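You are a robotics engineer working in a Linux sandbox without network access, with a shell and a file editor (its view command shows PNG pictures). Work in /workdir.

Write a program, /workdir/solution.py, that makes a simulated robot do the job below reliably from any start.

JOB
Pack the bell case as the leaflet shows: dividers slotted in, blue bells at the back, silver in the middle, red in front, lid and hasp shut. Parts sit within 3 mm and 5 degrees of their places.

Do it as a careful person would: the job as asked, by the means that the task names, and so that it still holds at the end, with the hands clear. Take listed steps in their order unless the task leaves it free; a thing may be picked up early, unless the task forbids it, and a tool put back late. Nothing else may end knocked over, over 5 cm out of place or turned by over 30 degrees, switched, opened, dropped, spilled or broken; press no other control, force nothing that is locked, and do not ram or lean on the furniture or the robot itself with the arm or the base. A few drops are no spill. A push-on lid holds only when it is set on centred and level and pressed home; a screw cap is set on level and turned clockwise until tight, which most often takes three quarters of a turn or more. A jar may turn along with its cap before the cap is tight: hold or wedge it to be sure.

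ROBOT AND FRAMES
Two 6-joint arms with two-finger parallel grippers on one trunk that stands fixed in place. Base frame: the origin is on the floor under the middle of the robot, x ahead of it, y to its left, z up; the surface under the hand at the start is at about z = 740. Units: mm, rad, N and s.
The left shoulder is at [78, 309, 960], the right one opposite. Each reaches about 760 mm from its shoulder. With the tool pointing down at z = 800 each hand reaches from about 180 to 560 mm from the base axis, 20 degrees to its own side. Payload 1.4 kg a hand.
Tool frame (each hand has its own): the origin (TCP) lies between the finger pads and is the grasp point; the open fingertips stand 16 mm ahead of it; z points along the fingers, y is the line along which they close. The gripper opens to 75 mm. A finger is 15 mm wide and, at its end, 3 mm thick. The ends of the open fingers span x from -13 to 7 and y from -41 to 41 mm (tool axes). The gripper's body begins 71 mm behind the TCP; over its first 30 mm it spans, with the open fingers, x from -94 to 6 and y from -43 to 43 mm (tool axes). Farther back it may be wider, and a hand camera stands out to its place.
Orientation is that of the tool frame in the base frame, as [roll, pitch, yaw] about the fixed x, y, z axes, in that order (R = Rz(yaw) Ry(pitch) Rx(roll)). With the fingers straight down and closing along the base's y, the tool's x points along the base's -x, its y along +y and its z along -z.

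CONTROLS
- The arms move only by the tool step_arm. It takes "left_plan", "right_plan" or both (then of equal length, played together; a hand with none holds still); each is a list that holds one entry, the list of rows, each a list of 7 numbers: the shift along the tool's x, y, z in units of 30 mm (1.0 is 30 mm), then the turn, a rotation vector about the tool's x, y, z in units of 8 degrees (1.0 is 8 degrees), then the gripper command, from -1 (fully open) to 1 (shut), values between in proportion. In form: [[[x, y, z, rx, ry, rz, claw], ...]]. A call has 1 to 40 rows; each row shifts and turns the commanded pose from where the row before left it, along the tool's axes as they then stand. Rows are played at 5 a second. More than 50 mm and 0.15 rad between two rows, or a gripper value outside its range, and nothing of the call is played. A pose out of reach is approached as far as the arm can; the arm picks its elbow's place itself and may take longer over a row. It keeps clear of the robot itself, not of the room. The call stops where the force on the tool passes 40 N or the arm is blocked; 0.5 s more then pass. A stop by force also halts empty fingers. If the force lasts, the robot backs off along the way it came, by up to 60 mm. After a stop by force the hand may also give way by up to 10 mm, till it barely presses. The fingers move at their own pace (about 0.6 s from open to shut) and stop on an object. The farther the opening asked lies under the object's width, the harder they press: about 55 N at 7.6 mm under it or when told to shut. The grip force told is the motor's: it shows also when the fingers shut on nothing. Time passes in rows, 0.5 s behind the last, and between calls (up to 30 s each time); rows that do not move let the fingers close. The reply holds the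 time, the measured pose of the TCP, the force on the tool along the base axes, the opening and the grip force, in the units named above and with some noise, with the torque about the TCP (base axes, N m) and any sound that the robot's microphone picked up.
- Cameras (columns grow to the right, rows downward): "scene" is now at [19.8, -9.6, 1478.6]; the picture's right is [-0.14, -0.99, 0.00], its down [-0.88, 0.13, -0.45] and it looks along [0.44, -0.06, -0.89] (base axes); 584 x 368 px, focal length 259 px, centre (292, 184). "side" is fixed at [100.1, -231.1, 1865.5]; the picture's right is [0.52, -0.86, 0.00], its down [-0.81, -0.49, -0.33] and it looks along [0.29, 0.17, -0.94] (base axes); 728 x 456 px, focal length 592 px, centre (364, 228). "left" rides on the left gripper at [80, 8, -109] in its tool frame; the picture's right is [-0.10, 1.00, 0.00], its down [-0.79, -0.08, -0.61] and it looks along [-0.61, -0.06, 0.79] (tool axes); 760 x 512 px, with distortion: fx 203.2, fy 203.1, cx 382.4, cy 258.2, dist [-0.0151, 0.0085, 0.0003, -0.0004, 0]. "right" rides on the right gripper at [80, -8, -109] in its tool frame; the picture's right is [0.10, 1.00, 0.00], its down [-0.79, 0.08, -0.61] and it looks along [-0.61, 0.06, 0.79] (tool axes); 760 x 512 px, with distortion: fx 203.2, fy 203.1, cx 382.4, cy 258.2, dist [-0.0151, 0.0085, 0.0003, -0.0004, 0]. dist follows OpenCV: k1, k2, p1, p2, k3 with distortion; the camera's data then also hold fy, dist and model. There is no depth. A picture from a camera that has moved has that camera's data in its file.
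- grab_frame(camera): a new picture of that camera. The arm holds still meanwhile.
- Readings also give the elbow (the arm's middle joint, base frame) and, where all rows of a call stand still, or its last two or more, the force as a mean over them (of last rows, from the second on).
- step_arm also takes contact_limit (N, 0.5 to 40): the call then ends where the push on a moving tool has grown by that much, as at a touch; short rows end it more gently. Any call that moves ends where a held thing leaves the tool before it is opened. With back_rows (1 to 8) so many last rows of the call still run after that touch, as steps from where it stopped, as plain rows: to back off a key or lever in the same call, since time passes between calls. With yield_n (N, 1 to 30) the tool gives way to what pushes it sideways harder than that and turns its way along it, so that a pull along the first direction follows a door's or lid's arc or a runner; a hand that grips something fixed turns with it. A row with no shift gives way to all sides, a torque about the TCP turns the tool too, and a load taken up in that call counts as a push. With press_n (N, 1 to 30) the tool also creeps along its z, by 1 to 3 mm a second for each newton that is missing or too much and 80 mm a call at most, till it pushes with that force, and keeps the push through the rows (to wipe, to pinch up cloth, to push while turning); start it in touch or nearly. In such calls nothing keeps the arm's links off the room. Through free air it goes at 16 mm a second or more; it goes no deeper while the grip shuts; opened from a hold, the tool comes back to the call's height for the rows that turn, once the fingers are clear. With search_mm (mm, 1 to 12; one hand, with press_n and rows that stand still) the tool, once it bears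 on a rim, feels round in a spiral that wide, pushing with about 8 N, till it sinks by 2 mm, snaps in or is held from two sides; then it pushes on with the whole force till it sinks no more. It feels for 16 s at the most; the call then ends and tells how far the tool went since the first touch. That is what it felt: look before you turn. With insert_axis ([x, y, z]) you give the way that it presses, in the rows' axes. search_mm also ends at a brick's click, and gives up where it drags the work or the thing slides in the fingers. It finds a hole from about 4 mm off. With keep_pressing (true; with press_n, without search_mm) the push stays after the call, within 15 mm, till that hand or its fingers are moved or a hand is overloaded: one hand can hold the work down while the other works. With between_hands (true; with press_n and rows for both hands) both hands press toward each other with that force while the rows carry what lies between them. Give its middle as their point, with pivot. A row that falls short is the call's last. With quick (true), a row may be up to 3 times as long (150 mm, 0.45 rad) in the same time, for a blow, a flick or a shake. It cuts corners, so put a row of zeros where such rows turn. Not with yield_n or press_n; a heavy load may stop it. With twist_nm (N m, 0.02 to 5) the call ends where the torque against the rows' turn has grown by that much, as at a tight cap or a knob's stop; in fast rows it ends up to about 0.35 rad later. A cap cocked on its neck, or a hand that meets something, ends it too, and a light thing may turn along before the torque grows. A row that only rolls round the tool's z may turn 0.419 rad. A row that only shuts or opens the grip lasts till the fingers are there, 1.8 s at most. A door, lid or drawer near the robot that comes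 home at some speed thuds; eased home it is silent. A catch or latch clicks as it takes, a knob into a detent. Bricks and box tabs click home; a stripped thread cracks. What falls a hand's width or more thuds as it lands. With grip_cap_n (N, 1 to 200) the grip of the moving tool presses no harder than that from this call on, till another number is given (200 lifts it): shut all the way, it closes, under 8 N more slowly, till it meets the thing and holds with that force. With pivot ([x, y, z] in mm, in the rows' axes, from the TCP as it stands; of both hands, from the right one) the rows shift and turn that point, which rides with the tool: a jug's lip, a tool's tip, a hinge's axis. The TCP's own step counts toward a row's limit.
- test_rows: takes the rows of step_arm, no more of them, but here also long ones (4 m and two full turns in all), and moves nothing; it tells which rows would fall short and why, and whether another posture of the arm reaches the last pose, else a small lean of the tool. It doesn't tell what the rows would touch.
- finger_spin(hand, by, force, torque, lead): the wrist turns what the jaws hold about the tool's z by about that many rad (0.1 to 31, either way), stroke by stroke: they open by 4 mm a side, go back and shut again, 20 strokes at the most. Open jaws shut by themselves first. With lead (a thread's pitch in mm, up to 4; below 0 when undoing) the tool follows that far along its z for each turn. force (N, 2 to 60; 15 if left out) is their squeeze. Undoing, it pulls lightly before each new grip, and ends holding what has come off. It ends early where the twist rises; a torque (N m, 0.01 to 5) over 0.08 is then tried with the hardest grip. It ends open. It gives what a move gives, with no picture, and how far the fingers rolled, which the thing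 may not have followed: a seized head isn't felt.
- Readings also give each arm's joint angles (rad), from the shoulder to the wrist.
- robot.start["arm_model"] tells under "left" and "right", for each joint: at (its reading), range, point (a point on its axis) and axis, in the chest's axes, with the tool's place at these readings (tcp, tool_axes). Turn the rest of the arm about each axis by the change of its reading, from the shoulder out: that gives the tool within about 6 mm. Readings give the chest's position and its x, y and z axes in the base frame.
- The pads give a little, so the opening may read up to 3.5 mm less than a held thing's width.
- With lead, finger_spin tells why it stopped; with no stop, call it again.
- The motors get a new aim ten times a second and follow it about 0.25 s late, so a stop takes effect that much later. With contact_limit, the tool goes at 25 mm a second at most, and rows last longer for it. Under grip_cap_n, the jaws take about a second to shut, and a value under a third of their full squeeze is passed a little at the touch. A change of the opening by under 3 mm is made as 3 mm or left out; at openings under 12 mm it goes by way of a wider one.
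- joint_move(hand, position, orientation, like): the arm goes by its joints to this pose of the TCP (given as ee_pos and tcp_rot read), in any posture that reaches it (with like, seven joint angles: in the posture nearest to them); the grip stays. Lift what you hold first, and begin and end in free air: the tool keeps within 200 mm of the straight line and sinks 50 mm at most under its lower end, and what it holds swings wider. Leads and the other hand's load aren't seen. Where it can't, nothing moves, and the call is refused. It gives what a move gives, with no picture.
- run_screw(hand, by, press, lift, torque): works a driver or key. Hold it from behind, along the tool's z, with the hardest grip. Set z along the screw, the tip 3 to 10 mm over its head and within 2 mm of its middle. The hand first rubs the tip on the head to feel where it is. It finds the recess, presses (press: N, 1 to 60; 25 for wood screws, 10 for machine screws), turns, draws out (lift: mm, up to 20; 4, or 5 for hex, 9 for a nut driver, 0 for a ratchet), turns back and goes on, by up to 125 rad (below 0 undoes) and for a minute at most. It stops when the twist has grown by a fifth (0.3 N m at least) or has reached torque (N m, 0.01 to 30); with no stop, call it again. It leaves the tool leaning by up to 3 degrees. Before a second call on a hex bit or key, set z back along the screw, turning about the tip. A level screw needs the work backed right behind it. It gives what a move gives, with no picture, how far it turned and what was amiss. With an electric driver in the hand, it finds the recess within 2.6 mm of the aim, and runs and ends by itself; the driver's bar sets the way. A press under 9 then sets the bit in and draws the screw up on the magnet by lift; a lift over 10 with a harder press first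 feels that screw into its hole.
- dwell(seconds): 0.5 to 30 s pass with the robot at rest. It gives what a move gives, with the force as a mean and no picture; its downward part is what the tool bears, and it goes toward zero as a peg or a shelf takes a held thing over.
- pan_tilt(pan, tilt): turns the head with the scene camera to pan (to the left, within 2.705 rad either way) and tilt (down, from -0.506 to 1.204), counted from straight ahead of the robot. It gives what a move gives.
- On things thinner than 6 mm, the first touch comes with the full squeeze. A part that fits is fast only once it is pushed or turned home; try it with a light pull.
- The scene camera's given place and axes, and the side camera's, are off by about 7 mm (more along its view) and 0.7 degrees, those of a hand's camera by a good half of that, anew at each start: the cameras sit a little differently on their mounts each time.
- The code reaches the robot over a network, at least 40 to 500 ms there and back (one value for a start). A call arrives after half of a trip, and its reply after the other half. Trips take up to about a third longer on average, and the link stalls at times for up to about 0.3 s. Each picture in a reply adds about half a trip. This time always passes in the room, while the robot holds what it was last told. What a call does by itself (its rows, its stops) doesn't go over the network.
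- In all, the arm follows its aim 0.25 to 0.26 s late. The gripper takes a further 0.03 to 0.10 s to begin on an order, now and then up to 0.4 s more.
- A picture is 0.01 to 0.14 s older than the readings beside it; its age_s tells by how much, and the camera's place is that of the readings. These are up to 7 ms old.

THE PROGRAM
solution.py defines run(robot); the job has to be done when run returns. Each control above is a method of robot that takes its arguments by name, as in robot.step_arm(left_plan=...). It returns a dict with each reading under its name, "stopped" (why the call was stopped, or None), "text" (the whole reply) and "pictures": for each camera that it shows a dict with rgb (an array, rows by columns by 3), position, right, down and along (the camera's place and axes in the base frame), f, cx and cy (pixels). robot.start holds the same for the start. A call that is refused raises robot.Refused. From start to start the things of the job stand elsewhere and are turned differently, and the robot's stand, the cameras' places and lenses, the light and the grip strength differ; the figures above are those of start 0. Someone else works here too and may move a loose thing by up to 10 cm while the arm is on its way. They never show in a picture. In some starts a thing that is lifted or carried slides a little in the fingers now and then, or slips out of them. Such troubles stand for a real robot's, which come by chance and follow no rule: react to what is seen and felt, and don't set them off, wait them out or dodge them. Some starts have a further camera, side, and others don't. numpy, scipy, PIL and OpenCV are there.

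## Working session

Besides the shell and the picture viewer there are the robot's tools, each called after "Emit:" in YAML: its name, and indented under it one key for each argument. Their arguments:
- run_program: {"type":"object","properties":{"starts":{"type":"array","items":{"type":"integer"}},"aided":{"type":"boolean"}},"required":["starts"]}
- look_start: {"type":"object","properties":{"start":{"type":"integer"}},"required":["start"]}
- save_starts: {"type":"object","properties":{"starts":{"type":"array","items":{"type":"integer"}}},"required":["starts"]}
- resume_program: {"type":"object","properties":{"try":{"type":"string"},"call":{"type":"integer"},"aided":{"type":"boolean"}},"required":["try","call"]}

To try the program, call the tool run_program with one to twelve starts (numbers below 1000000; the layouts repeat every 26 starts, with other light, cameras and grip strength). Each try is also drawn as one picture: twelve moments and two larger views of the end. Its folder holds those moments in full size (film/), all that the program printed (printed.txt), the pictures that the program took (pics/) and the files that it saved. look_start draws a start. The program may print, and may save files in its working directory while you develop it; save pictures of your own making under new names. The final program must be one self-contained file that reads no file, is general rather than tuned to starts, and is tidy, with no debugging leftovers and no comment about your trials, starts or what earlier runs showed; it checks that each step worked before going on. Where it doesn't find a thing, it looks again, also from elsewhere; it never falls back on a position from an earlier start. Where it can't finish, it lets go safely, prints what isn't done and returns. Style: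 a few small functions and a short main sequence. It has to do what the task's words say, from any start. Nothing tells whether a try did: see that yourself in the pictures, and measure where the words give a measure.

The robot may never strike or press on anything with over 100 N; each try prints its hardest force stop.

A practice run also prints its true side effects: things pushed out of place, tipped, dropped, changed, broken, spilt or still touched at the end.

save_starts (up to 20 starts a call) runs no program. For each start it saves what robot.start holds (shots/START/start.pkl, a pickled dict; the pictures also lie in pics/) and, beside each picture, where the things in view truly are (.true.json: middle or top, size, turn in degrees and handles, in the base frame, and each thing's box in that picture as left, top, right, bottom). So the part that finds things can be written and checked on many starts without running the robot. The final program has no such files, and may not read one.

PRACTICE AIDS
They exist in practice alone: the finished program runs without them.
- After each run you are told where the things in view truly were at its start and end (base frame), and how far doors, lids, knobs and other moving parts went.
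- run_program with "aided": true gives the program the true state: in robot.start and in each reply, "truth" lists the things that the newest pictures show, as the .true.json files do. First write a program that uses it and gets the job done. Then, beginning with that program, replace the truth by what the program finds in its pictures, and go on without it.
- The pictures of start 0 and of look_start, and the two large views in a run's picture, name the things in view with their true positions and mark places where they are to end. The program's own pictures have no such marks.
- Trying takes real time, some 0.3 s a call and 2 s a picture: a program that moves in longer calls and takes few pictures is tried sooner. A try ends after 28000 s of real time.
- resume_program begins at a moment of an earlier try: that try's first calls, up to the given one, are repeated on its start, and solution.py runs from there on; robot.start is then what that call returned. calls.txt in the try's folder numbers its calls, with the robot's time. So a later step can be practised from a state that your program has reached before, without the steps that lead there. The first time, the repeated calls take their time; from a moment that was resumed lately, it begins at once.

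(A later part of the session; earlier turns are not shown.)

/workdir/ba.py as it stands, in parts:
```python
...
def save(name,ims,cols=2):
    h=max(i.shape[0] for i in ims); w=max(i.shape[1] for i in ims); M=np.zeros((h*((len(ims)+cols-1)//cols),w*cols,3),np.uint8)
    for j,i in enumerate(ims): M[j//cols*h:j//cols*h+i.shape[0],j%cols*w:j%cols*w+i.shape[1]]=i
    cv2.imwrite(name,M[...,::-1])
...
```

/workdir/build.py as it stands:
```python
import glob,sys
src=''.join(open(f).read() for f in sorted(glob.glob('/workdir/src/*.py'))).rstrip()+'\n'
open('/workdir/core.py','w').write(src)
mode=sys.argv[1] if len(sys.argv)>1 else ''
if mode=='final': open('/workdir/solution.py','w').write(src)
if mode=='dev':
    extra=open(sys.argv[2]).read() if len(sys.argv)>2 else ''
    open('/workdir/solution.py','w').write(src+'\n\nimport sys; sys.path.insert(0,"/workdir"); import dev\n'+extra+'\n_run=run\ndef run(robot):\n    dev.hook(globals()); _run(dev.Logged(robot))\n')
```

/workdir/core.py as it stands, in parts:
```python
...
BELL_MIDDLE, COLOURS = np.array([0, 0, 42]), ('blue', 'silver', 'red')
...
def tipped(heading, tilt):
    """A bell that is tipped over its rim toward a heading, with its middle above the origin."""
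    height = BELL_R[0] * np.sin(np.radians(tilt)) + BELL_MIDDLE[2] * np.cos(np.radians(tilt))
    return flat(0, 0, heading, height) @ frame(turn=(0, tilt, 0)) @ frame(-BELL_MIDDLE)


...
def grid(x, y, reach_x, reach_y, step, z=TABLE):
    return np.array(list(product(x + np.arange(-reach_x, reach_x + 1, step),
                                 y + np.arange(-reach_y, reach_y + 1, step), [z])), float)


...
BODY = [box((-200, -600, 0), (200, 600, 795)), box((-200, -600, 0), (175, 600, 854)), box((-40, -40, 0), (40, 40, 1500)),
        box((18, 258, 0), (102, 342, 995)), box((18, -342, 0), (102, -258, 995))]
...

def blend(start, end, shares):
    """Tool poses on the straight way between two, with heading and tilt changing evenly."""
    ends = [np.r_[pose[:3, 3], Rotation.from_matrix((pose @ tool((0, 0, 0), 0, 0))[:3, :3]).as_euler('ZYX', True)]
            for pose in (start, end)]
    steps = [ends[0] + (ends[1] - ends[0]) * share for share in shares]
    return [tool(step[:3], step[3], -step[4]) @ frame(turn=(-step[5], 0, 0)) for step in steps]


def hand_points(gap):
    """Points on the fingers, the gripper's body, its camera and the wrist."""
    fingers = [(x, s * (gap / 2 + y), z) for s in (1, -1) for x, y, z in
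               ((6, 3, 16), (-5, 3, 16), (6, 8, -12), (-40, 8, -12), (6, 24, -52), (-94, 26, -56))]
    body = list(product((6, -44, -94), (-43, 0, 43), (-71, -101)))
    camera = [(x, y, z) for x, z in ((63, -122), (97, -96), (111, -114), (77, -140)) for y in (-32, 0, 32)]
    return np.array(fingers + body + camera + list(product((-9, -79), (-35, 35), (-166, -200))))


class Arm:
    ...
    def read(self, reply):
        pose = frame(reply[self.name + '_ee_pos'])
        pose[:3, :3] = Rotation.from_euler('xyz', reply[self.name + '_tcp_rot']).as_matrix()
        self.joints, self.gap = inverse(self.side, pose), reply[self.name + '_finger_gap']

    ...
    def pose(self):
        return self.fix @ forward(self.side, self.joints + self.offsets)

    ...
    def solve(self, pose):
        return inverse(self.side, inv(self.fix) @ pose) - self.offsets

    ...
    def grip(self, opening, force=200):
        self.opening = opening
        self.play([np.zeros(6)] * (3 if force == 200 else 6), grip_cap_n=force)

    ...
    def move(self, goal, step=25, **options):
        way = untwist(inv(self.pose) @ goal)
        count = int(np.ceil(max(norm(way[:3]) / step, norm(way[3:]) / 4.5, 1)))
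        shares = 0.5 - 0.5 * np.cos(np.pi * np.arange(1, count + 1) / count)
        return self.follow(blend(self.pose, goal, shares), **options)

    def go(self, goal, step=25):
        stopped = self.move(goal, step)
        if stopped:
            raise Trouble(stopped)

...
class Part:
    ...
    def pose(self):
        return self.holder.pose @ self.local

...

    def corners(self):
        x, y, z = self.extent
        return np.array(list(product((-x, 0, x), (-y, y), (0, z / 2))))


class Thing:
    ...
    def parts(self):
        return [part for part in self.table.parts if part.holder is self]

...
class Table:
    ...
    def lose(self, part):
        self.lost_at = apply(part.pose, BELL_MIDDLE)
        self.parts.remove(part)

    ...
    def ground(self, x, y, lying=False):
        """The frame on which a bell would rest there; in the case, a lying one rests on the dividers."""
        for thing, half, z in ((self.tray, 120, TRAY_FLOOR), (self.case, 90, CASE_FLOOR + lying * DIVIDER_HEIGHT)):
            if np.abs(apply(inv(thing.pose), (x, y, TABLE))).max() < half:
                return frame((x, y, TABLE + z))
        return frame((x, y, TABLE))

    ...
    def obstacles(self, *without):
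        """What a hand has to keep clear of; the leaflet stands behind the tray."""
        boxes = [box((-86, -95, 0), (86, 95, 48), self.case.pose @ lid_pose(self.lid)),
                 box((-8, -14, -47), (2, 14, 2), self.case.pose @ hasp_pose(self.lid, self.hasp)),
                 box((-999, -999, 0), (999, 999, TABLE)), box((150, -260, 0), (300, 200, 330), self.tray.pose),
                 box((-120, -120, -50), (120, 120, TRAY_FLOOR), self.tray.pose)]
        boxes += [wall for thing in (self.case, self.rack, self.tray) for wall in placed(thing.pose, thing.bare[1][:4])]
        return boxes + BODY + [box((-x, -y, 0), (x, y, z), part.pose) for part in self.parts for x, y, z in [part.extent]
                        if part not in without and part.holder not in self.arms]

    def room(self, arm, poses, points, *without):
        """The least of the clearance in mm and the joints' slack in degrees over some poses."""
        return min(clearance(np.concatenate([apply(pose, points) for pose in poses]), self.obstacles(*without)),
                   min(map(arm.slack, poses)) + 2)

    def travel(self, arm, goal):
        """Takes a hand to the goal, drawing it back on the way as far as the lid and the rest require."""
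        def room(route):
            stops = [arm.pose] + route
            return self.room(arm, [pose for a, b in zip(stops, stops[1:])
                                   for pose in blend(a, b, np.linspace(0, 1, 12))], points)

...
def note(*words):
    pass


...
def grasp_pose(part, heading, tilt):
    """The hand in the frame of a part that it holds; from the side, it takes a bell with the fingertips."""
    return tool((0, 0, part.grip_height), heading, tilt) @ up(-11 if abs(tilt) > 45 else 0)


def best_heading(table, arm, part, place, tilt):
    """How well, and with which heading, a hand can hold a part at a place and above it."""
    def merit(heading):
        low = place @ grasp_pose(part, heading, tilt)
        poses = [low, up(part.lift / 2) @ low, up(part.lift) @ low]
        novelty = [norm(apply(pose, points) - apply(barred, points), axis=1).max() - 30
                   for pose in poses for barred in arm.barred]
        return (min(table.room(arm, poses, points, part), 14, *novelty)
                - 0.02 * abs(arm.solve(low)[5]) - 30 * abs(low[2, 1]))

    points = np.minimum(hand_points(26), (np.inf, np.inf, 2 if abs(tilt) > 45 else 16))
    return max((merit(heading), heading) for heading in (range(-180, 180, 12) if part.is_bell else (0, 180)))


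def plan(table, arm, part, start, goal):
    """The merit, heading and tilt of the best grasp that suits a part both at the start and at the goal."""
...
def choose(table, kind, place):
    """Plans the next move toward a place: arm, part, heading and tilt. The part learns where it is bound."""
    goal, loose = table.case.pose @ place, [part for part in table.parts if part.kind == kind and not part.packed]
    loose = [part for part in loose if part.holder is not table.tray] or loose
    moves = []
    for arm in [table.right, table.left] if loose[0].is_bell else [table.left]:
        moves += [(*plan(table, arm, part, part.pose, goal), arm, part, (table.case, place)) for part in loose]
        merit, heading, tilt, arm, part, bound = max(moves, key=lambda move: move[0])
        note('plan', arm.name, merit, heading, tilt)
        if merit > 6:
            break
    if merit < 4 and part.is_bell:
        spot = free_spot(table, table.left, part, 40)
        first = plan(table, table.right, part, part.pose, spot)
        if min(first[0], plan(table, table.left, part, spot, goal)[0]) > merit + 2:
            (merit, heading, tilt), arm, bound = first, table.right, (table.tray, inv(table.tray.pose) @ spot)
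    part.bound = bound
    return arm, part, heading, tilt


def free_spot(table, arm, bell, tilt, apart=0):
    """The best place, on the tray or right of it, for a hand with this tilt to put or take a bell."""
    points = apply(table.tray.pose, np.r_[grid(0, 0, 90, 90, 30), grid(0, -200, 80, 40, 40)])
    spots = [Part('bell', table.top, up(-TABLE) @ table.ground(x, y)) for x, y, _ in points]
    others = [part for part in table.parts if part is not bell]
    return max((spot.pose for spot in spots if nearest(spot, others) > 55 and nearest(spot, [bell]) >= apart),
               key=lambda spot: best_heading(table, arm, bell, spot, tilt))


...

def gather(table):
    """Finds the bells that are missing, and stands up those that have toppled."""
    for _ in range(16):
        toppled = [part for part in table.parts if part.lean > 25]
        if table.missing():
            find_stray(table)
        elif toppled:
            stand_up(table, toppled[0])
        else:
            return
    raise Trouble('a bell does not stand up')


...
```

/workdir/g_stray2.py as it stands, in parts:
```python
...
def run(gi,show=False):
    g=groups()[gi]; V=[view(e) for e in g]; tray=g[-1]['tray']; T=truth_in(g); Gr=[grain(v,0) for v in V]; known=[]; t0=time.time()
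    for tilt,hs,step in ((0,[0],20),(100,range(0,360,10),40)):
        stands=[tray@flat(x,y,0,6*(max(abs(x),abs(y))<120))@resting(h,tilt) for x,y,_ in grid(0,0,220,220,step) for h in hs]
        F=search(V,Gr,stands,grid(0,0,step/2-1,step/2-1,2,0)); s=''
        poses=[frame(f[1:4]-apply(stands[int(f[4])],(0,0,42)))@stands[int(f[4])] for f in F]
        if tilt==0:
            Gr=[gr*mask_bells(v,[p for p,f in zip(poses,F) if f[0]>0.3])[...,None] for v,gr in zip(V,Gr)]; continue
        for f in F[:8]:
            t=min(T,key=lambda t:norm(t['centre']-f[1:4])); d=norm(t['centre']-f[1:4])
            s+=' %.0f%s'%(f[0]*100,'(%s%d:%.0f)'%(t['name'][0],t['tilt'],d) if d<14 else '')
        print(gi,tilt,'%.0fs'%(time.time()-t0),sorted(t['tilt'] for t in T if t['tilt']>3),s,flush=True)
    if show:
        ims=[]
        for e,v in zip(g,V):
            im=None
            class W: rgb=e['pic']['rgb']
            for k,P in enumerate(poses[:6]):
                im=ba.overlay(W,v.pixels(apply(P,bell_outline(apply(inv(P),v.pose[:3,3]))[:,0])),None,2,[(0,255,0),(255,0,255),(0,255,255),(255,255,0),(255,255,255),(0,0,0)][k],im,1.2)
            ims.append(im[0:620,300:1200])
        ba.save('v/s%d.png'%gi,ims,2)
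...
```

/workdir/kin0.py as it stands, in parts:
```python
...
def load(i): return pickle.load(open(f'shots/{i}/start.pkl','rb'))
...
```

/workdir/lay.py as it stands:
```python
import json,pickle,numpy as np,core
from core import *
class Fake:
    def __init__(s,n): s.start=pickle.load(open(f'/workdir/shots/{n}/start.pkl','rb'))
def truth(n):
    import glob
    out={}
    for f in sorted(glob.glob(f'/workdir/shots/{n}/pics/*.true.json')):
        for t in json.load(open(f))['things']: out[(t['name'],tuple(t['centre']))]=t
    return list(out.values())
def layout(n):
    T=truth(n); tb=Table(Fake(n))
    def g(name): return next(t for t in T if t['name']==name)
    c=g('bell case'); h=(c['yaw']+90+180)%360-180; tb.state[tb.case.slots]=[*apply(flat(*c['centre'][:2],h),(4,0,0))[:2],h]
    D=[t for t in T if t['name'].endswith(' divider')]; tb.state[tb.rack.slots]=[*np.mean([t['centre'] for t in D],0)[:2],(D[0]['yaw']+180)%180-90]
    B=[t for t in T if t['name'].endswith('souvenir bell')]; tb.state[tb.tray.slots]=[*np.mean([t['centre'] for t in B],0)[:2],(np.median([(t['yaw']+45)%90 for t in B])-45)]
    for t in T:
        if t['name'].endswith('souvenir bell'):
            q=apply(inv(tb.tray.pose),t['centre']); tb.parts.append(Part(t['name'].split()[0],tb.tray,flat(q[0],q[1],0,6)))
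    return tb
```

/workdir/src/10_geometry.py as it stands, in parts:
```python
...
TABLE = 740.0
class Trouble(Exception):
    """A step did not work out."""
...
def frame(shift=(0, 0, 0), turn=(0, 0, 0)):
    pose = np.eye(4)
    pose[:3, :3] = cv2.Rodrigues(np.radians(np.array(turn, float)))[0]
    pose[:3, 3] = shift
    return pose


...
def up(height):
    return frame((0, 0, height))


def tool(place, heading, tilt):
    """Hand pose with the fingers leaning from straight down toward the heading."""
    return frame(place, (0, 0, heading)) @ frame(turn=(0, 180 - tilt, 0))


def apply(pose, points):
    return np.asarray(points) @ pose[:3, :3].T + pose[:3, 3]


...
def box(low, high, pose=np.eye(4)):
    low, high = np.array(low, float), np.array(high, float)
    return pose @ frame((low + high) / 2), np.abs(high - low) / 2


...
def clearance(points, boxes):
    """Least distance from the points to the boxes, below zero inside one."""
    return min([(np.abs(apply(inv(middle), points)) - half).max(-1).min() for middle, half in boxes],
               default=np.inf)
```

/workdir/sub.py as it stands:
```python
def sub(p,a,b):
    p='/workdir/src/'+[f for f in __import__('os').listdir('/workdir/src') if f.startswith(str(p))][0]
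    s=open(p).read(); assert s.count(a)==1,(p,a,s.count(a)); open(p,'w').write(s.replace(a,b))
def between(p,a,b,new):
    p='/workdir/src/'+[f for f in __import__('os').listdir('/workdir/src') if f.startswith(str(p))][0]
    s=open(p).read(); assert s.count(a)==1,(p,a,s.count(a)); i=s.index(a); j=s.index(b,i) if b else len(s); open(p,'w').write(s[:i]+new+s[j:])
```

```bash
cd /workdir && cat > t6.py <<'E'
import sys,time,core
from lay import *
rng=np.random.default_rng(int(sys.argv[1])); log=[]
def pick(tb,arm,part,h,t):
    m=best_heading(tb,arm,part,part.pose,t)[0]; P=part.pose; arm.joints=arm.solve(up(96)@P@grasp_pose(part,h,t))
    part.local=inv(grasp_pose(part,0,t)); part.holder,part.tilt,arm.load=arm,t,part; log.append('%s%d:%.0f'%(arm.name[0],t,m))
def set_aside(tb,arm,apart=0):
    bell=arm.load; tilt = bell.tilt - 15 * np.sign(bell.tilt) * (abs(bell.tilt) > 45)
    spot = free_spot(tb, arm, bell, tilt, apart); merit, heading = best_heading(tb, arm, bell, spot, tilt)
    arm.go=lambda p,*a:None; core.note=lambda *w: log.append('t%.0f'%w[3]) if w[0]=='travel' else None
    arm.gap=arm.opening=12; tb.travel(arm,up(96)@spot@grasp_pose(bell,heading,tilt))
    log.append('>%.0f@%s h%d'%(merit,apply(inv(tb.tray.pose),spot[:3,3])[:2].round(),heading)); arm.load=None; bell.holder,bell.local=tb.top,up(-TABLE)@spot
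core.pick,core.set_aside=pick,set_aside
for k in range(int(sys.argv[2])):
    n=rng.integers(26); tb=layout(n); gone=rng.integers(9); tb.parts.sort(key=lambda p:(COLOURS.index(p.kind),rng.random())); tb.parts=tb.parts[gone:]
    b=tb.parts[0]; o=b.pose[:2,3].copy(); b.holder=tb.top; tb.missing=lambda:[]
    while 1:
        x,y=o+rng.normal(size=2)*45; h=rng.uniform(-180,180); b.local=up(-TABLE)@tb.ground(x,y)@tipped(h,100)
        if all(norm((apply(b.pose,(0,0,z))-p.pose[:3,3])[:2])>r+17 for p in tb.parts[1:] for z,r in ((0,18),(25,14),(50,6),(80,6))) and tb.ground(x,y)[2,3]<747: break
    log.clear(); t0=time.time()
    try: gather(tb)
    except Trouble as e: log.append(str(e))
    print(n,'left',9-gone,apply(inv(tb.tray.pose),(x,y,0))[:2].round(),'h%.0f'%h,' '.join(log),'%.0fs'%(time.time()-t0),flush=True)
E
export OMP_NUM_THREADS=1 OPENBLAS_NUM_THREADS=1; (python3 t6.py 1 14 > /tmp/a 2>&1 & python3 t6.py 2 14 > /tmp/b 2>&1; wait); cat /tmp/a /tmp/b
```

```text
12 left 5 [ 76. -50.] h-61 r24:14 t29 >14@[ -80. -160.] h0 r24:14 t26 >14@[   0. -160.] h0 r24:13 t16 >14@[   0. -240.] h-12 r24:14 t14 >14@[-30.  90.] h36 r-85:-6 t-19 >9@[ 90. -90.] h-96 10s
11 left 2 [ -33. -123.] h81 r24:14 t52 >14@[-60.  60.] h24 r85:8 t37 >13@[ 90. -90.] h36 5s
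7 left 5 [-45.  52.] h-15 r24:13 t17 >14@[   0. -160.] h0 r24:14 t12 >14@[ 60. -90.] h12 r24:13 t12 >14@[  40. -240.] h-12 r85:13 t25 >8@[60. 90.] h36 8s
9 left 9 [ 27. 115.] h103 l-75:13 t-8 >-1@[ 0. 60.] h72 2s
22 left 8 [ -63. -119.] h121 r-75:10 t16 >13@[-60. -60.] h-108 2s
25 left 7 [35. 83.] h-104 r24:13 t12 >14@[ -40. -200.] h-24 r-85:1 t2 >10@[-90. -90.] h-108 4s
22 left 2 [-12. -27.] h-142 r-75:13 t14 >13@[-90. -60.] h84 2s
9 left 4 [  36. -143.] h-92 r-55:8 t5 >13@[ -80. -160.] h-72 2s
3 left 7 [ 30. 145.] h82 r32:13 t12 >14@[  80. -160.] h0 r24:14 t12 >14@[   0. -160.] h0 l-55:-2 t8 >12@[-60.  60.] h48 5s
14 left 6 [-92.  89.] h93 l-55:7 t-22 >7@[-60.  90.] h-180 2s
18 left 4 [  90. -127.] h-35 r24:14 t17 >14@[-90.  90.] h36 a silver bell lies where no hand can take it 3s
18 left 7 [73. 40.] h8 r24:13 t12 >14@[  40. -200.] h-12 r24:14 t19 >14@[60. 90.] h24 r24:14 t12 >14@[ -80. -240.] h-24 r32:14 t19 >14@[60. 90.] h24 r24:14 t19 >14@[ 60. -30.] h12 r24:14 t19 >14@[60. 90.] h24 r24:14 t19 >14@[ 60. -30.] h12 r24:14 t19 >14@[60. 90.] h24 r24:14 t19 >14@[ 60. -30.] h12 r24:14 t19 >14@[60. 90.] h24 r24:14 t19 >14@[ 60. -30.] h12 r24:14 t19 >14@[60. 90.] h24 r24:14 t19 >14@[ 60. -30.] h12 r24:14 t19 >14@[60. 90.] h24 r24:14 t19 >14@[ 60. -30.] h12 r24:14 t19 >14@[60. 90.] h24 a bell does not stand up 28s
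13 left 7 [-76. -66.] h-2 r24:14 t18 >14@[  40. -240.] h-24 r24:14 t19 >14@[-90.   0.] h12 r24:14 t17 >14@[  0. -60.] h0 r24:14 t17 >14@[-90.   0.] h12 r24:14 t17 >14@[  0. -60.] h0 r24:14 t17 >14@[-90.   0.] h12 r24:14 t17 >14@[  0. -60.] h0 r24:14 t17 >14@[-90.   0.] h12 r24:14 t17 >14@[  0. -60.] h0 r24:14 t17 >14@[-90.   0.] h12 r24:14 t17 >14@[  0. -60.] h0 r24:14 t17 >14@[-90.   0.] h12 r24:14 t17 >14@[  0. -60.] h0 r24:14 t17 >14@[-90.   0.] h12 r24:14 t17 >14@[  0. -60.] h0 r24:14 t17 >14@[-90.   0.] h12 a bell does not stand up 27s
15 left 1 [114.  24.] h110 l-55:2 t1 >12@[ 0. 90.] h-144 3s
21 left 7 [-31. -90.] h-24 r24:14 t15 >14@[  40. -200.] h-12 r24:14 t24 >14@[ 0. 90.] h36 r24:13 t25 >14@[30.  0.] h24 r32:14 t12 >14@[   0. -160.] h-24 r24:13 t12 >14@[ 60. -60.] h12 r85:7 t20 >13@[  0. -60.] h60 11s
17 left 3 [  22. -120.] h153 r-85:7 t14 >10@[-90. -60.] h-84 2s
5 left 5 [-5. 40.] h130 l-55:10 t14 >12@[-90.  90.] h48 2s
5 left 6 [54. 43.] h-16 r32:14 t12 >14@[ -80. -240.] h-12 r32:14 t13 >14@[ 0. 90.] h36 r24:14 t25 >14@[30.  0.] h24 r24:14 t25 >14@[ 0. 90.] h36 r24:14 t25 >14@[30.  0.] h24 r24:14 t25 >14@[ 0. 90.] h36 r24:14 t25 >14@[30.  0.] h24 r24:14 t25 >14@[ 0. 90.] h36 r24:14 t25 >14@[30.  0.] h24 r24:14 t25 >14@[ 0. 90.] h36 r24:14 t25 >14@[30.  0.] h24 r24:14 t25 >14@[ 0. 90.] h36 r24:14 t25 >14@[30.  0.] h24 r24:14 t25 >14@[ 0. 90.] h36 r24:14 t25 >14@[30.  0.] h24 r24:14 t25 >14@[ 0. 90.] h36 a bell does not stand up 31s
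6 left 1 [ -8. -80.] h120 r-65:11 t12 >13@[-90. -30.] h96 3s
9 left 9 [41. -6.] h118 r24:14 t12 >14@[ -40. -160.] h0 l-75:2 t-22 >-7@[0. 0.] h-180 3s
13 left 9 [ 38. -69.] h-77 r32:14 t24 >14@[  40. -240.] h-24 r85:3 t4 >8@[ -40. -240.] h-24 3s
17 left 1 [-54. -88.] h106 l-65:12 t-22 >12@[-90.  60.] h-156 3s
6 left 9 [ 31. 134.] h-111 r24:13 t12 >14@[  40. -240.] h-24 r24:14 t12 >14@[ -40. -200.] h-24 r24:14 t20 >14@[-30.  90.] h24 r24:14 t13 >14@[  40. -160.] h-12 r-85:2 t17 >9@[-60.  60.] h132 8s
12 left 5 [  5. -45.] h160 r24:14 t38 >14@[ -80. -160.] h0 r-85:7 t16 >9@[ 30. -90.] h-96 4s
16 left 7 [-11. 119.] h-74 r-85:7 t-1 >10@[-60. -90.] h-108 2s
22 left 4 [51. 36.] h119 r-75:0 t11 >13@[-60. -60.] h-108 2s
11 left 1 [-85. -32.] h-78 r-85:12 t0 >10@[-90. -90.] h-108 3s
5 left 5 [-85. 134.] h-85 r-75:4 t15 >13@[ -80. -160.] h-96 2s
```

```bash
cd /workdir && python3 - <<'E'
from sub import *
between(40,"def blend(","def hand_points(",'''def blend(side, start, end, shares):
    """Tool poses on the straight way between two, with heading and tilt changing evenly."""
    ends = [np.r_[pose[:3, 3], Rotation.from_matrix((pose @ tool((0, 0, 0), 0, 0))[:3, :3]).as_euler('ZYX', True)]
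            for pose in (start, end)]
    for step in ends:
        swing = np.degrees(np.arctan2(step[1] - 300 * side, step[0] - 60))
        step[3] = swing + (step[3] - swing + 180) % 360 - 180
    steps = [ends[0] + (ends[1] - ends[0]) * share for share in shares]
    return [tool(step[:3], step[3], -step[4]) @ frame(turn=(-step[5], 0, 0)) for step in steps]


''')
sub(40,"blend(self.pose, goal, shares)","blend(self.side, self.pose, goal, shares)")
sub(50,"blend(a, b, np","blend(arm.side, a, b, np")
sub(40,"(6, 24, -52), (-94, 26, -56))]","(6, 24, -52), (-44, 25, -54), (-94, 26, -56))]")
sub(50,"""    def corners(self):""","""    def hull(self):
        x, y, z = self.extent
        return box((-x, -y, 0), (x, y, z), self.pose)

    def corners(self):""")
between(50,"        return boxes + BODY + [","    def room(","""        return boxes + BODY + [part.hull() for part in self.parts if part not in without and part.holder not in self.arms]

""")
sub(60,"def best_heading(table, arm, part, place, tilt):","def best_heading(table, arm, part, place, tilt, *without):")
sub(60,"table.room(arm, poses, points, part), 14","table.room(arm, poses, points, part, *without), 14")
sub(60,"spot = free_spot(table, table.left, part, 40)","spot = free_spot(table, part, [(table.left, 40)])[1]")
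between(60,"def free_spot(","def pick(",'''def free_spot(table, bell, holds, lying=False):
    """The merit and pose of the best free place on or right of the tray, for holds given as (arm, tilt)."""
    def distance(spot, parts):
        return min([norm((part.pose - spot)[:2] @ (*BELL_MIDDLE, 1)) for part in parts], default=np.inf)

    def merit(spot):
        return (min(best_heading(table, arm, bell, spot, tilt)[0] for arm, tilt in holds)
                - max(0, 170 - distance(spot, [part for part in others if part.lean > 25])) / 15)

    others, radius = [part for part in table.parts if part is not bell], 55 if lying else 27
    points = [point for point in grid(0, -90, 90, 180, 30, 0) if abs(np.abs(point).max() - 118) > radius]
    spots = [table.ground(x, y) @ stance for x, y, _ in apply(table.tray.pose, points)
             for stance in ([tipped(-110, 100), tipped(90, 100)] if lying else [np.eye(4)])]
    return max(((merit(spot), spot) for spot in spots if distance(spot, others) > radius + 27), key=lambda pair: pair[0])


''')
between(60,"def set_aside(","def gather(",'''def set_aside(table, arm):
    """Sets the held bell on a free spot.

    Held from the side, it is left on its rim to rock upright, or else laid down so that it is easier to take.
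    """
    bell, sideways = arm.load, abs(arm.load.tilt) > 45
    tilt = bell.tilt - 15 * np.sign(bell.tilt) * sideways
    merit, spot = free_spot(table, bell, [(arm, tilt)])
    if sideways and (merit < 4 or abs(tilt) > 70):
        tilt = bell.tilt
        merit, spot = free_spot(table, bell, [(arm, tilt), (table.right, -75)], lying=True)
    hand = spot @ grasp_pose(bell, best_heading(table, arm, bell, spot, tilt)[1], tilt)
    note('aside', merit, tilt, apply(inv(table.tray.pose), spot[:3, 3]))
    table.travel(arm, up(bell.lift) @ hand)
    arm.go(up(12) @ hand, 10)
    arm.move(up(-2) @ hand, 3, touching=True)
    arm.load = None
    table.lose(bell)
    arm.grip(34)
    arm.go(up(10) @ hand @ up(-30), 8)
    arm.go(up(bell.lift) @ arm.pose, 12)


def stand_up(table, bell):
    """Takes a toppled bell and sets it aside, or first a bell that is in the way."""
    def best_grasp(*without):
        grasps = [(*best_heading(table, arm, bell, bell.pose, tilt, *without), tilt, arm)
                  for arm in table.arms for tilt in (0, 30, -30, *range(55, 126, 10), *range(-105, -54, 10))]
        return max(grasps, key=lambda grasp: min(grasp[0], 6) - 0.05 * abs(grasp[2]) - 0.5 * grasp[3].side)

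    merit, heading, tilt, arm = best_grasp()
    others = [part for part in table.parts if part.is_bell and not part.packed and part.lean < 25]
    note('stand', arm.name, merit, heading, tilt)
    if merit < 0 and others:
        freed, *grasp, _ = best_grasp(*others)
        if freed > merit + 2:
            points = apply(bell.pose @ grasp_pose(bell, *grasp), hand_points(26))
            bell, arm = min(others, key=lambda part: clearance(points, [part.hull()])), table.right
            merit, heading, tilt = plan(table, arm, bell, bell.pose, bell.pose)
    if merit < -12:
        raise Trouble(f'a {bell.kind} bell lies where no hand can take it')
    pick(table, arm, bell, heading, tilt)
    set_aside(table, arm)


''')
s=open('t6.py').read()
a=s.index('def set_aside'); b=s.index('core.pick,')
s=s[:a]+'''real=core.set_aside
def set_aside(tb,arm):
    bell=arm.load; arm.go=arm.grip=lambda *a,**k:None; arm.gap=arm.opening=12; tb.lose=lambda p:None; got=[]
    def move(p,*a,**k): got.append(up(2)@p)
    arm.move=move
    core.note=lambda *w: log.append('t%.0f'%w[3]) if w[0]=='travel' else log.append('>%.0f/%d@%s'%(w[1],w[2],w[3][:2].round())) if w[0]=='aside' else None
    real(tb,arm); P=got[0]@bell.local; bell.holder=tb.top
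    bell.local=up(-TABLE)@(P if P[2,2]<0.9 else tb.ground(*P[:2,3]))
'''+s[b:].replace('core.pick,core.set_aside','core.pick,core.set_aside')
open('t6.py','w').write(s)
E
python3 build.py dev x_slip.py
export OMP_NUM_THREADS=1 OPENBLAS_NUM_THREADS=1; (python3 t6.py 1 18 > /tmp/a 2>&1 & python3 t6.py 2 18 > /tmp/b 2>&1; wait); cut -c1-260 /tmp/a /tmp/b
```

```text
12 left 5 [ 76. -50.] h-61 r24:14 >14/24@[   0. -240.] t12 r24:14 >14/24@[-30.  90.] t27 r-105:4 >12/-105@[ -90. -311.] t12 r-65:10 >13/-50@[ -90. -180.] t18 17s
11 left 2 [ -33. -123.] h81 r24:14 >14/24@[-60.  60.] t52 r85:8 >13/70@[ 90. -90.] t37 9s
7 left 5 [-45.  52.] h-15 r24:14 >14/24@[ 60. -90.] t12 r95:5 >12/95@[  74. -141.] t16 r-55:8 >13/-40@[ -90. -180.] t15 15s
9 left 9 [ 27. 115.] h103 l-75:13 >-23/-75@[ -90. -311.] t-22 r75:10 >14/60@[  60. -240.] t31 10s
22 left 8 [ -63. -119.] h121 r-75:10 >13/-60@[-60. -60.] t16 3s
25 left 7 [35. 83.] h-104 r24:14 >14/24@[ -60. -270.] t33 r24:14 >14/24@[  60. -150.] t12 r75:6 >14/60@[  60. -240.] t4 12s
22 left 2 [-12. -27.] h-142 r-75:13 >13/-60@[-90. -60.] t14 4s
9 left 4 [  36. -143.] h-92 r-55:8 >13/-40@[ -90. -210.] t6 3s
3 left 7 [ 30. 145.] h82 l-55:-2 >9/-40@[ 0. 90.] t10 4s
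14 left 6 [-92.  89.] h93 l-55:7 >7/-40@[-60.  90.] t-22 3s
18 left 4 [  90. -127.] h-35 r24:14 >14/24@[ -90. -180.] t37 a silver bell lies where no hand can take it 7s
18 left 7 [73. 40.] h8 a blue bell lies where no hand can take it 2s
13 left 7 [-76. -66.] h-2 r125:2 >12/125@[  44. -201.] t21 r-65:9 >13/-50@[-90. -90.] t3 10s
15 left 1 [114.  24.] h110 l-55:2 >12/-40@[ 0. 90.] t1 4s
18 left 4 [ 6. 25.] h38 r105:3 >12/105@[  91. -281.] t13 r-65:10 >13/-50@[ -90. -150.] t16 11s
7 left 2 [-52. -29.] h-168 r-105:2 >13/-105@[-16.  99.] t14 r-55:6 >13/-40@[ -90. -180.] t7 12s
24 left 8 [ -82. -105.] h-117 r24:14 >14/24@[ 0. 90.] t12 r-95:5 >12/-95@[  45. -141.] t29 r-55:9 >13/-40@[ -90. -240.] t14 15s
19 left 8 [81. 26.] h-151 r-75:2 >13/-60@[ -90. -150.] t7 3s
21 left 7 [-31. -90.] h-24 r24:14 >14/24@[  30. -270.] t26 r105:8 >12/105@[ -61. -281.] t17 r-55:7 >13/-40@[ -90. -150.] t14 12s
17 left 3 [  22. -120.] h153 r-85:7 >10/-70@[-90. -60.] t14 4s
5 left 5 [-5. 40.] h130 r-55:8 >13/-40@[ -90. -180.] t15 3s
5 left 6 [54. 43.] h-16 r24:14 >14/24@[  60. -180.] t12 r32:14 >14/32@[  30. -270.] t12 r125:3 >12/125@[ -43. -232.] t13 r-55:6 >13/-40@[ -90. -180.] t8 17s
6 left 1 [ -8. -80.] h120 r-55:6 >13/-40@[-90. -90.] t14 4s
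9 left 9 [41. -6.] h118 r24:14 >14/24@[  60. -240.] t12 r24:14 >14/24@[ -60. -210.] t12 r-65:10 >13/-50@[ -60. -270.] t10 11s
13 left 9 [ 38. -69.] h-77 r32:14 >14/32@[  30. -240.] t20 r85:3 >8/70@[ -30. -240.] t4 7s
17 left 1 [-54. -88.] h106 r-65:10 >13/-50@[ -90. -210.] t9 4s
6 left 9 [ 31. 134.] h-111 r24:14 >14/24@[  30. -240.] t12 r-75:4 >13/-60@[ -90. -180.] t8 7s
12 left 5 [  5. -45.] h160 r24:14 >14/24@[   0. -240.] t26 r24:14 >14/24@[  60. -240.] t13 r-55:9 >13/-40@[ -90. -180.] t13 12s
16 left 7 [-11. 119.] h-74 r-85:7 >10/-70@[-60. -90.] t-1 3s
22 left 4 [51. 36.] h119 r-75:0 >13/-60@[-60. -60.] t11 3s
11 left 1 [-85. -32.] h-78 r-75:7 >13/-60@[-90. -60.] t9 4s
5 left 5 [-85. 134.] h-85 r-75:4 >13/-60@[ -90. -150.] t13 3s
2 left 9 [31. 52.] h-23 r32:14 >14/32@[  30. -270.] t12 r32:14 >14/32@[ -30. -150.] t12 r24:14 >14/24@[ -60. -210.] t12 r115:2 >6/115@[59. 19.] t13 r-75:6 >13/-60@[ 30. -30.] t0 19s
10 left 7 [ 26. 118.] h57 r95:9 >12/95@[  74. -141.] t10 r-65:8 >13/-50@[-90. -90.] t5 10s
22 left 1 [ -38. -131.] h-15 r85:5 >13/70@[  0. -90.] t16 4s
17 left 7 [-31.  60.] h-87 r24:14 >14/24@[   0. -240.] t12 r24:14 >14/24@[  60. -150.] t25 r-55:2 >13/-40@[ -90. -150.] t4 11s
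```

```bash
cd /workdir && python3 - <<'E'
from sub import *
sub(60,"- 0.5 * grasp[3].side)","- 2.5 * grasp[3].side)")
E
python3 build.py dev x_slip.py
```

```text
(no output)
```

Emit:
run_program:
  starts: [8,3]
  aided: true

```text
start 8: the program ran to its end; ended at 200 s after 81 calls; force stops 0; side effects: none; picture: runs/027_start8/film.png
truly, at the start (base frame, mm): bell case middle [461.0, 29.0, 768.0], turned -99.0 degrees; long divider middle [508.0, 318.0, 767.0], turned -97.0 degrees; short divider middle [428.0, 328.0, 767.0], turned -97.0 degrees; long divider middle [468.0, 323.0, 767.0], turned -97.0 degrees; short divider middle [389.0, 333.0, 767.0], turned -97.0 degrees; blue souvenir bell middle [519.0, -220.0, 788.0], turned 91.0 degrees; blue souvenir bell middle [371.0, -299.0, 788.0], turned 91.0 degrees; blue souvenir bell middle [442.0, -147.0, 788.0], turned 91.0 degrees; silver souvenir bell middle [358.0, -140.0, 788.0], turned 114.0 degrees; silver souvenir bell middle [521.0, -295.0, 788.0], turned 91.0 degrees; silver souvenir bell middle [444.0, -222.0, 788.0], turned 91.0 degrees; red souvenir bell middle [446.0, -297.0, 788.0], turned 91.0 degrees; red souvenir bell middle [517.0, -145.0, 788.0], turned 91.0 degrees; red souvenir bell middle [369.0, -224.0, 788.0], turned 91.0 degrees; divider tray middle [448.0, 326.0, 753.0], turned -97.0 degrees; souvenir bell tray middle [444.0, -222.0, 747.0], turned -89.0 degrees
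truly, at the end (base frame, mm): bell case middle [463.0, 27.0, 768.0], turned -98.0 degrees; long divider middle [508.0, 318.0, 767.0], turned -97.0 degrees; short divider middle [428.0, 328.0, 767.0], turned -97.0 degrees; long divider middle [468.0, 323.0, 767.0], turned -97.0 degrees; short divider middle [389.0, 333.0, 767.0], turned -97.0 degrees; blue souvenir bell middle [519.0, -220.0, 788.0], turned 91.0 degrees; blue souvenir bell middle [371.0, -299.0, 788.0], turned 91.0 degrees; blue souvenir bell middle [512.0, -116.0, 763.0], turned 112.0 degrees; silver souvenir bell middle [358.0, -140.0, 788.0], turned 114.0 degrees; silver souvenir bell middle [521.0, -295.0, 788.0], turned 91.0 degrees; silver souvenir bell middle [444.0, -222.0, 788.0], turned 91.0 degrees; red souvenir bell middle [446.0, -297.0, 788.0], turned 91.0 degrees; red souvenir bell middle [517.0, -145.0, 788.0], turned 91.0 degrees; red souvenir bell middle [369.0, -224.0, 788.0], turned 91.0 degrees; divider tray middle [448.0, 326.0, 753.0], turned -97.0 degrees; souvenir bell tray middle [444.0, -222.0, 747.0], turned -89.0 degrees
truly, parts that move: brass hasp turns from 0 (shut) to 100 (open) degrees: 80 at the start, 80 to 80 on the way, 80 at the end; bell case lid turns from 0 (shut) to 100 (open) degrees: 100 at the start, 100 to 100 on the way, 100 at the end
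45 out of reach for the right arm [array([240., 481., 959.]), array([531.,  20., 893.])]
72 a blue bell lies where no hand can take it [array([240., 482., 960.]), array([ 470., -119.,  891.])]
77 a blue bell lies where no hand can take it [array([240., 482., 960.]), array([ 240., -480.,  960.])]
81 a blue bell lies where no hand can take it [array([240., 482., 960.]), array([ 240., -480.,  961.])]
FAILED 39 [('b', 94, [509, -112, 763])] a blue bell lies where no hand can take it

start 3: the program ran to its end; ended at 1026 s after 492 calls; force stops 0; side effects: none; picture: runs/027_start3/film.png
truly, at the start (base frame, mm): bell case middle [430.0, 127.0, 768.0], turned -111.0 degrees; long divider middle [465.0, 477.0, 767.0], turned -55.0 degrees; short divider middle [399.0, 432.0, 767.0], turned -55.0 degrees; long divider middle [432.0, 454.0, 767.0], turned -55.0 degrees; short divider middle [366.0, 409.0, 767.0], turned -55.0 degrees; blue souvenir bell middle [460.0, -140.0, 788.0], turned 90.0 degrees; blue souvenir bell middle [310.0, -215.0, 788.0], turned 90.0 degrees; blue souvenir bell middle [385.0, -65.0, 788.0], turned 90.0 degrees; silver souvenir bell middle [310.0, -65.0, 788.0], turned 90.0 degrees; silver souvenir bell middle [460.0, -215.0, 788.0], turned 90.0 degrees; silver souvenir bell middle [385.0, -140.0, 788.0], turned 90.0 degrees; red souvenir bell middle [385.0, -215.0, 788.0], turned 90.0 degrees; red souvenir bell middle [460.0, -65.0, 788.0], turned 90.0 degrees; red souvenir bell middle [306.0, -150.0, 788.0], turned -149.0 degrees; brass hasp middle [554.0, 78.0, 991.0], turned to 80.0 degrees (shut 0.0, open 100.0); bell case lid middle [558.0, 76.0, 877.0], turned to 100.0 degrees (shut 0.0, open 100.0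)
truly, at the end (base frame, mm): bell case middle [430.0, 127.0, 768.0], turned -111.0 degrees; long divider middle [465.0, 477.0, 767.0], turned -55.0 degrees; short divider middle [399.0, 432.0, 767.0], turned -55.0 degrees; long divider middle [432.0, 454.0, 767.0], turned -55.0 degrees; short divider middle [366.0, 409.0, 767.0], turned -55.0 degrees; blue souvenir bell middle [462.0, 51.0, 790.0], turned 66.0 degrees; blue souvenir bell middle [502.0, 162.0, 790.0], turned 116.0 degrees; blue souvenir bell middle [483.0, 106.0, 790.0], turned 65.0 degrees; silver souvenir bell middle [298.0, -62.0, 791.0], turned 88.0 degrees; silver souvenir bell middle [460.0, -215.0, 788.0], turned 90.0 degrees; silver souvenir bell middle [385.0, -140.0, 788.0], turned 90.0 degrees; red souvenir bell middle [385.0, -215.0, 788.0], turned 90.0 degrees; red souvenir bell middle [460.0, -65.0, 788.0], turned 90.0 degrees; red souvenir bell middle [417.0, -378.0, 782.0], turned 151.0 degrees; bell case lid middle [558.0, 77.0, 877.0], turned to 99.9 degrees (shut 0.0, open 100.0); brass hasp middle [554.0, 78.0, 991.0], turned to 80.0 degrees (shut 0.0, open 100.0)
truly, parts that move: brass hasp turns from 0 (shut) to 100 (open) degrees: 80 at the start, 80 to 80 on the way, 80 at the end; bell case lid turns from 0 (shut) to 100 (open) degrees: 100 at the start, 99.9 to 100 on the way, 99.9 at the end
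39 [('b', 0, [308, -232, 788])] calls 39
100 [('b', 100, [345, -124, 759])] calls 100
222 [('b', 0, [475, -152, 788]), ('r', 0, [421, -380, 782])] calls 43
328 out of reach for the right arm [array([241., 480., 960.]), array([505.,  56., 891.])]
381 out of reach for the right arm [array([241., 481., 960.]), array([505.,  60., 889.])]
435 out of reach for the right arm [array([241., 481., 960.]), array([505.,  56., 889.])]
492 out of reach for the right arm [array([241., 481., 960.]), array([465.,  54., 886.])]
FAILED 290 [('s', 13, [302, -64, 791]), ('r', 0, [421, -380, 782])] out of reach for the right arm
```

```bash
cd /workdir && awk '$1>=28' runs/027_start8/notes.txt | grep -v " colour \| bell " | cut -c1-150 | head -90
```

```text
 32 travel left 1 24.98 15
 36 spot case [480.7  37.0  -9.4] 0.59
 36 spot case [480.7  37.0  -9.4] 0.59
 36 spot case [608.7  20.0 -12.0] 0.20
 36 spot case [480.6  37.0  -9.4] 0.59
 36 spot rack [465.2 338.1  -7.3] 0.64
 36 spot rack [334.0 351.1  -4.3] 0.29
 36 spot rack [465.2 337.8  -7.3] 0.64
 36 spot tray [ 457.0 -213.8    1.1] 0.43
 36 spot tray [494.3 352.7  -5.7] 0.18
 36 spot tray [440.8 360.5  -6.8] 0.18
 36 spot tray [ 524.8 -209.4    1.3] 0.20
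 36 travel right 1 19.78 15
 38 look right tray 0.60 [-0.3 -0.8 -0.1 -0.1  0.0  0.0] 0.22
 39 TRUTH [('b', 94, [509, -112, 763])]
 39 travel right 1 20.16 15
 41 stray 0.24 0.16 [369.3 -92.3 781.8] 5.39
 41 stray 0.21 0.26 [374.3 -35.7 791.7] 9.05
 41 stray 0.16 0.13 [410.3 -86.5 782.4] 9.47
 41 stray 0.15 0.17 [447.1 -83.1 779.8] 7.31
 41 stray 0.14 0.04 [ 376.0 -173.8  787.9] 2.58
 41 stray 0.14 0.10 [477.1 -39.9 791.3] 6.98
 41 stray 0.14 0.21 [ 478.4 -230.8  790.7] 1.69
 41 stray 0.13 0.04 [ 337.9 -183.1  788.3] 4.08
 41 stray 0.13 0.11 [ 407.2 -230.0  788.1] 2.60
 41 stray 0.30 0.32 [ 442.5 -114.4  759.6] 105.90
 41 stray 0.26 0.23 [ 355.2 -152.1  763.9] 99.74
 41 stray 0.25 0.27 [ 378.6 -117.5  753.4] 117.81
 41 stray 0.25 0.18 [ 356.3 -101.7  755.8] 88.36
 41 stray 0.23 0.22 [ 476.5 -148.2  759.1] 99.86
 41 stray 0.22 0.17 [ 460.8 -249.9  756.7] 101.57
 41 stray 0.22 0.25 [ 472.8 -105.6  757.8] 107.32
 41 stray 0.21 0.17 [ 388.7 -209.5  758.3] 96.19
 41 stray 0.21 0.15 [ 500.1 -234.5  759.5] 103.80
 41 stray 0.21 0.23 [407.5 -46.6 797.7] 106.18
 41 stray 0.21 0.22 [373.3 -50.1 804.5] 99.46
 41 stray 0.19 0.20 [ 360.8 -246.4  760.0] 96.09
 41 travel right 1 20.20 15
 43 stray 0.31 0.22 [474.8 -87.5 783.6] 7.93
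 43 stray 0.25 0.24 [ 460.0 -123.0  785.1] 6.05
 43 stray 0.19 0.29 [598.9 -61.1 780.4] 3.27
 43 stray 0.19 0.22 [529.5 -81.4 780.7] 2.36
 43 stray 0.18 0.17 [458.9 -66.0 780.4] 5.22
 43 stray 0.15 0.20 [494.0 -33.9 792.3] 1.93
 43 stray 0.15 0.21 [591.2 -90.7 780.8] 5.66
 43 stray 0.15 0.19 [502.3   9.6 789.9] 3.43
 43 stray 0.11 0.13 [ 622.4 -138.1  780.8] 10.60
 43 stray 0.07 0.18 [ 481.4 -160.1  789.6] 1.04
 43 stray 0.07 0.17 [ 580.3 -155.2  780.3] 8.14
 43 stray 0.49 0.61 [ 511.6 -113.9  761.9] 93.72
 43 stray 0.34 0.37 [527.8  28.8 805.0] 105.38
 43 stray 0.34 0.75 [572.2  19.9 754.1] 96.73
 43 stray 0.33 0.29 [ 602.7 -170.6  751.8] 103.70
 43 stray 0.31 0.30 [531.4 -59.5 799.4] 111.94
 43 stray 0.31 0.31 [519.0 -24.3 801.8] 118.52
 43 stray 0.31 0.18 [629.1 -92.9 751.8] 100.98
 43 stray 0.30 0.25 [559.2  -8.7 754.8] 104.16
 43 stray 0.29 0.43 [581.4 -58.3 750.8] 105.65
 43 stray 0.29 0.15 [562.4  52.5 753.7] 104.76
 43 stray 0.27 0.29 [560.8 -99.4 743.8] 109.63
 43 stray 0.27 0.21 [ 561.9 -176.2  750.6] 106.29
 43 travel right 1 -14.88 -16.22
 45 travel right 1 -19.85 -21.46
 45 TROUBLE out of reach for the right arm
 47 travel right 1 -12.27 -14.27
 50 spot case [482.3  35.4  -8.4] 0.59
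 50 spot case [482.4  35.4  -8.4] 0.59
 50 spot case [609.3  20.1 -11.7] 0.20
 50 spot case [482.3  35.4  -8.4] 0.59
 50 spot rack [465.2 338.1  -7.3] 0.65
 50 spot rack [334.0 351.5  -4.6] 0.29
 50 spot rack [465.2 337.8  -7.3] 0.64
 50 spot tray [ 457.0 -213.9    1.1] 0.43
 50 spot tray [497.9 350.2  -7.5] 0.18
 50 spot tray [440.5 360.4  -6.7] 0.18
 50 spot tray [ 521.5 -208.9    1.3] 0.20
 50 travel right 1 19.25 15
 52 look right tray 0.60 [-0.4 -0.1 -0.3 -0.1 -0.0  0.1] 0.43
 52 travel right 1 20.15 15
 54 stray 0.24 0.18 [369.2 -92.6 782.1] 3.35
 54 stray 0.18 0.14 [407.1 -90.9 781.3] 4.57
 54 stray 0.17 0.34 [376.7 -33.0 791.3] 13.69
 54 stray 0.16 0.20 [445.7 -83.3 783.3] 5.65
 54 stray 0.15 0.04 [ 375.8 -173.8  788.0] 2.71
 54 stray 0.14 0.09 [ 340.9 -179.6  788.0] 1.45
 54 stray 0.14 0.16 [473.0 -65.4 782.9] 3.56
 54 stray 0.14 0.11 [ 407.5 -230.7  788.3] 4.18
 54 stray 0.13 0.11 [ 340.9 -240.8  787.6] 6.89
 54 stray 0.28 0.32 [ 439.1 -115.3  762.8] 102.95
 54 stray 0.27 0.24 [373.1 -97.7 751.4] 100.89
```

```bash
cd /workdir && awk '$1>=100 && $1<200' runs/027_start3/notes.txt | grep -v " colour \| bell \| look " | awk '!($2=="stray" && $4<0.3)' | cut -c1-150 | head -90; echo; awk '$1>=290 && $1<335' runs/027_start3/notes.txt | grep -v " colour \| bell \| look " | awk '!($2=="stray" && $4<0.3)' | cut -c1-150 | head -90
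```

```text
100 TRUTH [('b', 100, [345, -124, 759])]
100 travel right 1 23.77 15
102 stray 0.39 0.47 [ 347.6 -125.2  753.9] 100.33
102 travel right 1 23.65 15
104 travel right 1 29.97 15
106 travel right 1 30.45 15
108 confirm blue [48.8 44.7 51.8] [ 345.8 -122.8  755.2] 98.83
108 stand right -8.59 -180 -105
108 travel right 1 30.55 15
110 measure red 0.49 [ 0.3 -0.3  0.0  0.0  0.0  0.0]
112 measure red 0.51 [-0.6  0.9  0.9  0.0  0.0  0.0]
117 grip 11.10 [ 0.9  0.2  0.7 -0.2  0.3  0.1]
118 aside 13.99 24 [  30.0 -240.0    0.0]
118 travel right 3 26.42 15
126 travel right 1 27.66 15
128 stray 0.58 0.48 [ 413.0 -383.3  782.7] 0.91
128 travel right 1 26.90 15
130 travel right 1 27.74 15
132 travel right 1 27.74 15
134 confirm red [44.9 49.8 38.8] [ 410.9 -383.1  784.5] 2.31
134 stand right 5.27 -180 -55
134 travel right 1 13.93 11.93
136 measure blue 0.40 [-3.9 -1.6 -4.1 -1.3  0.4  0.0]
138 measure blue 0.40 [-0.8 -0.7  0.3  1.2  0.3  0.0]
144 grip 10.90 [-1.3 -0.1 -0.7  0.4 -0.4 -0.4]
145 aside 13.21 -40 [ -90.0 -210.0    0.0]
145 travel right 3 3.48 1.48
153 travel right 1 4.73 2.73
155 stray 0.58 0.48 [ 298.0 -362.7  781.6] 0.02
155 stray 0.25 0.39 [ 397.1 -269.4  758.1] 100.69
155 travel right 1 36.01 15
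157 travel right 1 35.66 15
159 travel right 1 35.75 15
161 confirm blue [43.3 52.4 46.1] [ 297.2 -362.7  782.8] 0.08
161 plan right 5.73 -60 40
161 plan right 5.73 -60 40
161 travel right 1 35.75 15
163 measure blue 0.51 [ 0.8 -2.5  0.0  0.0  0.0  0.0]
165 measure blue 0.47 [-0.7 -1.1  0.3  0.0  0.0  0.0]
170 grip 11.10 [ 1.3 -0.4  0.3  0.1  0.4 -0.1]
171 travel right 3 12.00 10.00
175 measure blue 0.56 [ 0.0 -0.1  0.2  0.1 -0.1  0.0]
177 measure blue 0.55 [ 0.1 -0.0 -0.2  0.1 -0.2  0.0]
189 hover [-1.5  0.1  1.0]
192 hover [-1.4  0.2  0.9]
197 hover [-0.8 -0.1 -0.5]

290 TRUTH [('s', 13, [302, -64, 791]), ('r', 0, [421, -380, 782])]
290 travel right 1 30.35 15
292 stray 0.42 0.40 [ 411.9 -150.2  756.9] 97.71
292 stray 0.27 0.30 [313.2 -36.4 758.6] 102.91
292 stray 0.24 0.36 [365.3  57.5 751.0] 102.20
292 travel right 1 25.09 15
294 travel right 1 24.55 15
296 travel right 1 24.40 15
298 confirm silver [7.2 6.0 4.2] [ 416.6 -156.0  756.9] 96.88
298 travel right 1 24.28 15
300 travel right 1 17.61 15
302 travel right 1 17.99 15
304 confirm silver [28.4 22.3 17.6] [368.2  60.3 753.0] 108.78
304 travel right 1 23.79 15
306 stray 0.34 0.31 [305.8 -66.7 786.9] 5.78
306 stray 0.34 0.32 [318.3 -75.6 759.8] 102.97
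306 stray 0.25 0.41 [347.7 105.5 750.9] 104.46
306 travel right 1 23.78 15
308 travel right 1 20.13 15
310 travel right 1 19.74 15
312 confirm silver [26.2 34.8 28.2] [347.4 104.7 749.4] 97.72
312 travel right 1 31.92 15
314 stray 0.44 0.46 [ 411.9 -227.6  756.8] 98.31
314 travel right 1 28.47 15
316 travel right 1 27.73 15
318 travel right 1 28.45 15
320 confirm red [13.4 16.2 15.7] [ 403.1 -235.6  757.3] 87.74
320 travel right 3 23.72 15
324 stray 0.37 0.36 [488.3 -81.2 757.4] 98.07
324 stray 0.33 0.55 [549.6  93.4 754.9] 95.67
324 stray 0.32 0.45 [563.0 125.3 751.4] 107.14
324 stray 0.32 0.38 [493.3  57.3 803.9] 98.22
324 stray 0.29 0.30 [530.0 122.6 804.8] 98.53
324 travel right 3 -10.27 -12.27
328 travel right 1 -21.92 -23.92
328 TROUBLE out of reach for the right arm
330 travel right 3 -6.81 -8.80
```

```bash
cd /workdir && awk '$1>=56' runs/027_start8/notes.txt | grep -v " colour \| bell \| look \| spot \| travel " | awk '!($2=="stray" && $4<0.4)' | cut -c1-150 | head -30; python3 - <<'E'
import dev,ba,cv2,numpy as np
A=dev.read('runs/027_start8'); B=dev.read('runs/027_start3')
ims=[cv2.resize(np.asarray(next(iter(L[i][2]['pictures'].values()))['rgb'])[0:330,150:610],None,fx=1.8,fy=1.8,interpolation=cv2.INTER_CUBIC) for L,i in ((A,41),(A,43),(B,292),(B,306))]
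ba.save('v/a.png',ims,2)
E
```

```text
 60 confirm silver [31.9 25.2 21.1] [364.7 -32.3 787.3] 22.94
 62 stray 0.54 0.64 [ 512.3 -116.2  761.3] 93.88
 62 stray 0.33 0.40 [532.6 -15.2 802.2] 101.15
 62 stray 0.31 0.61 [577.3  16.9 754.4] 99.48
 72 confirm blue [60.6 57.7 61.5] [ 511.1 -114.8  759.9] 94.65
 72 stand right -14.09 0 125
 77 stand right -14.09 0 125
 81 stand right -14.09 0 125
```

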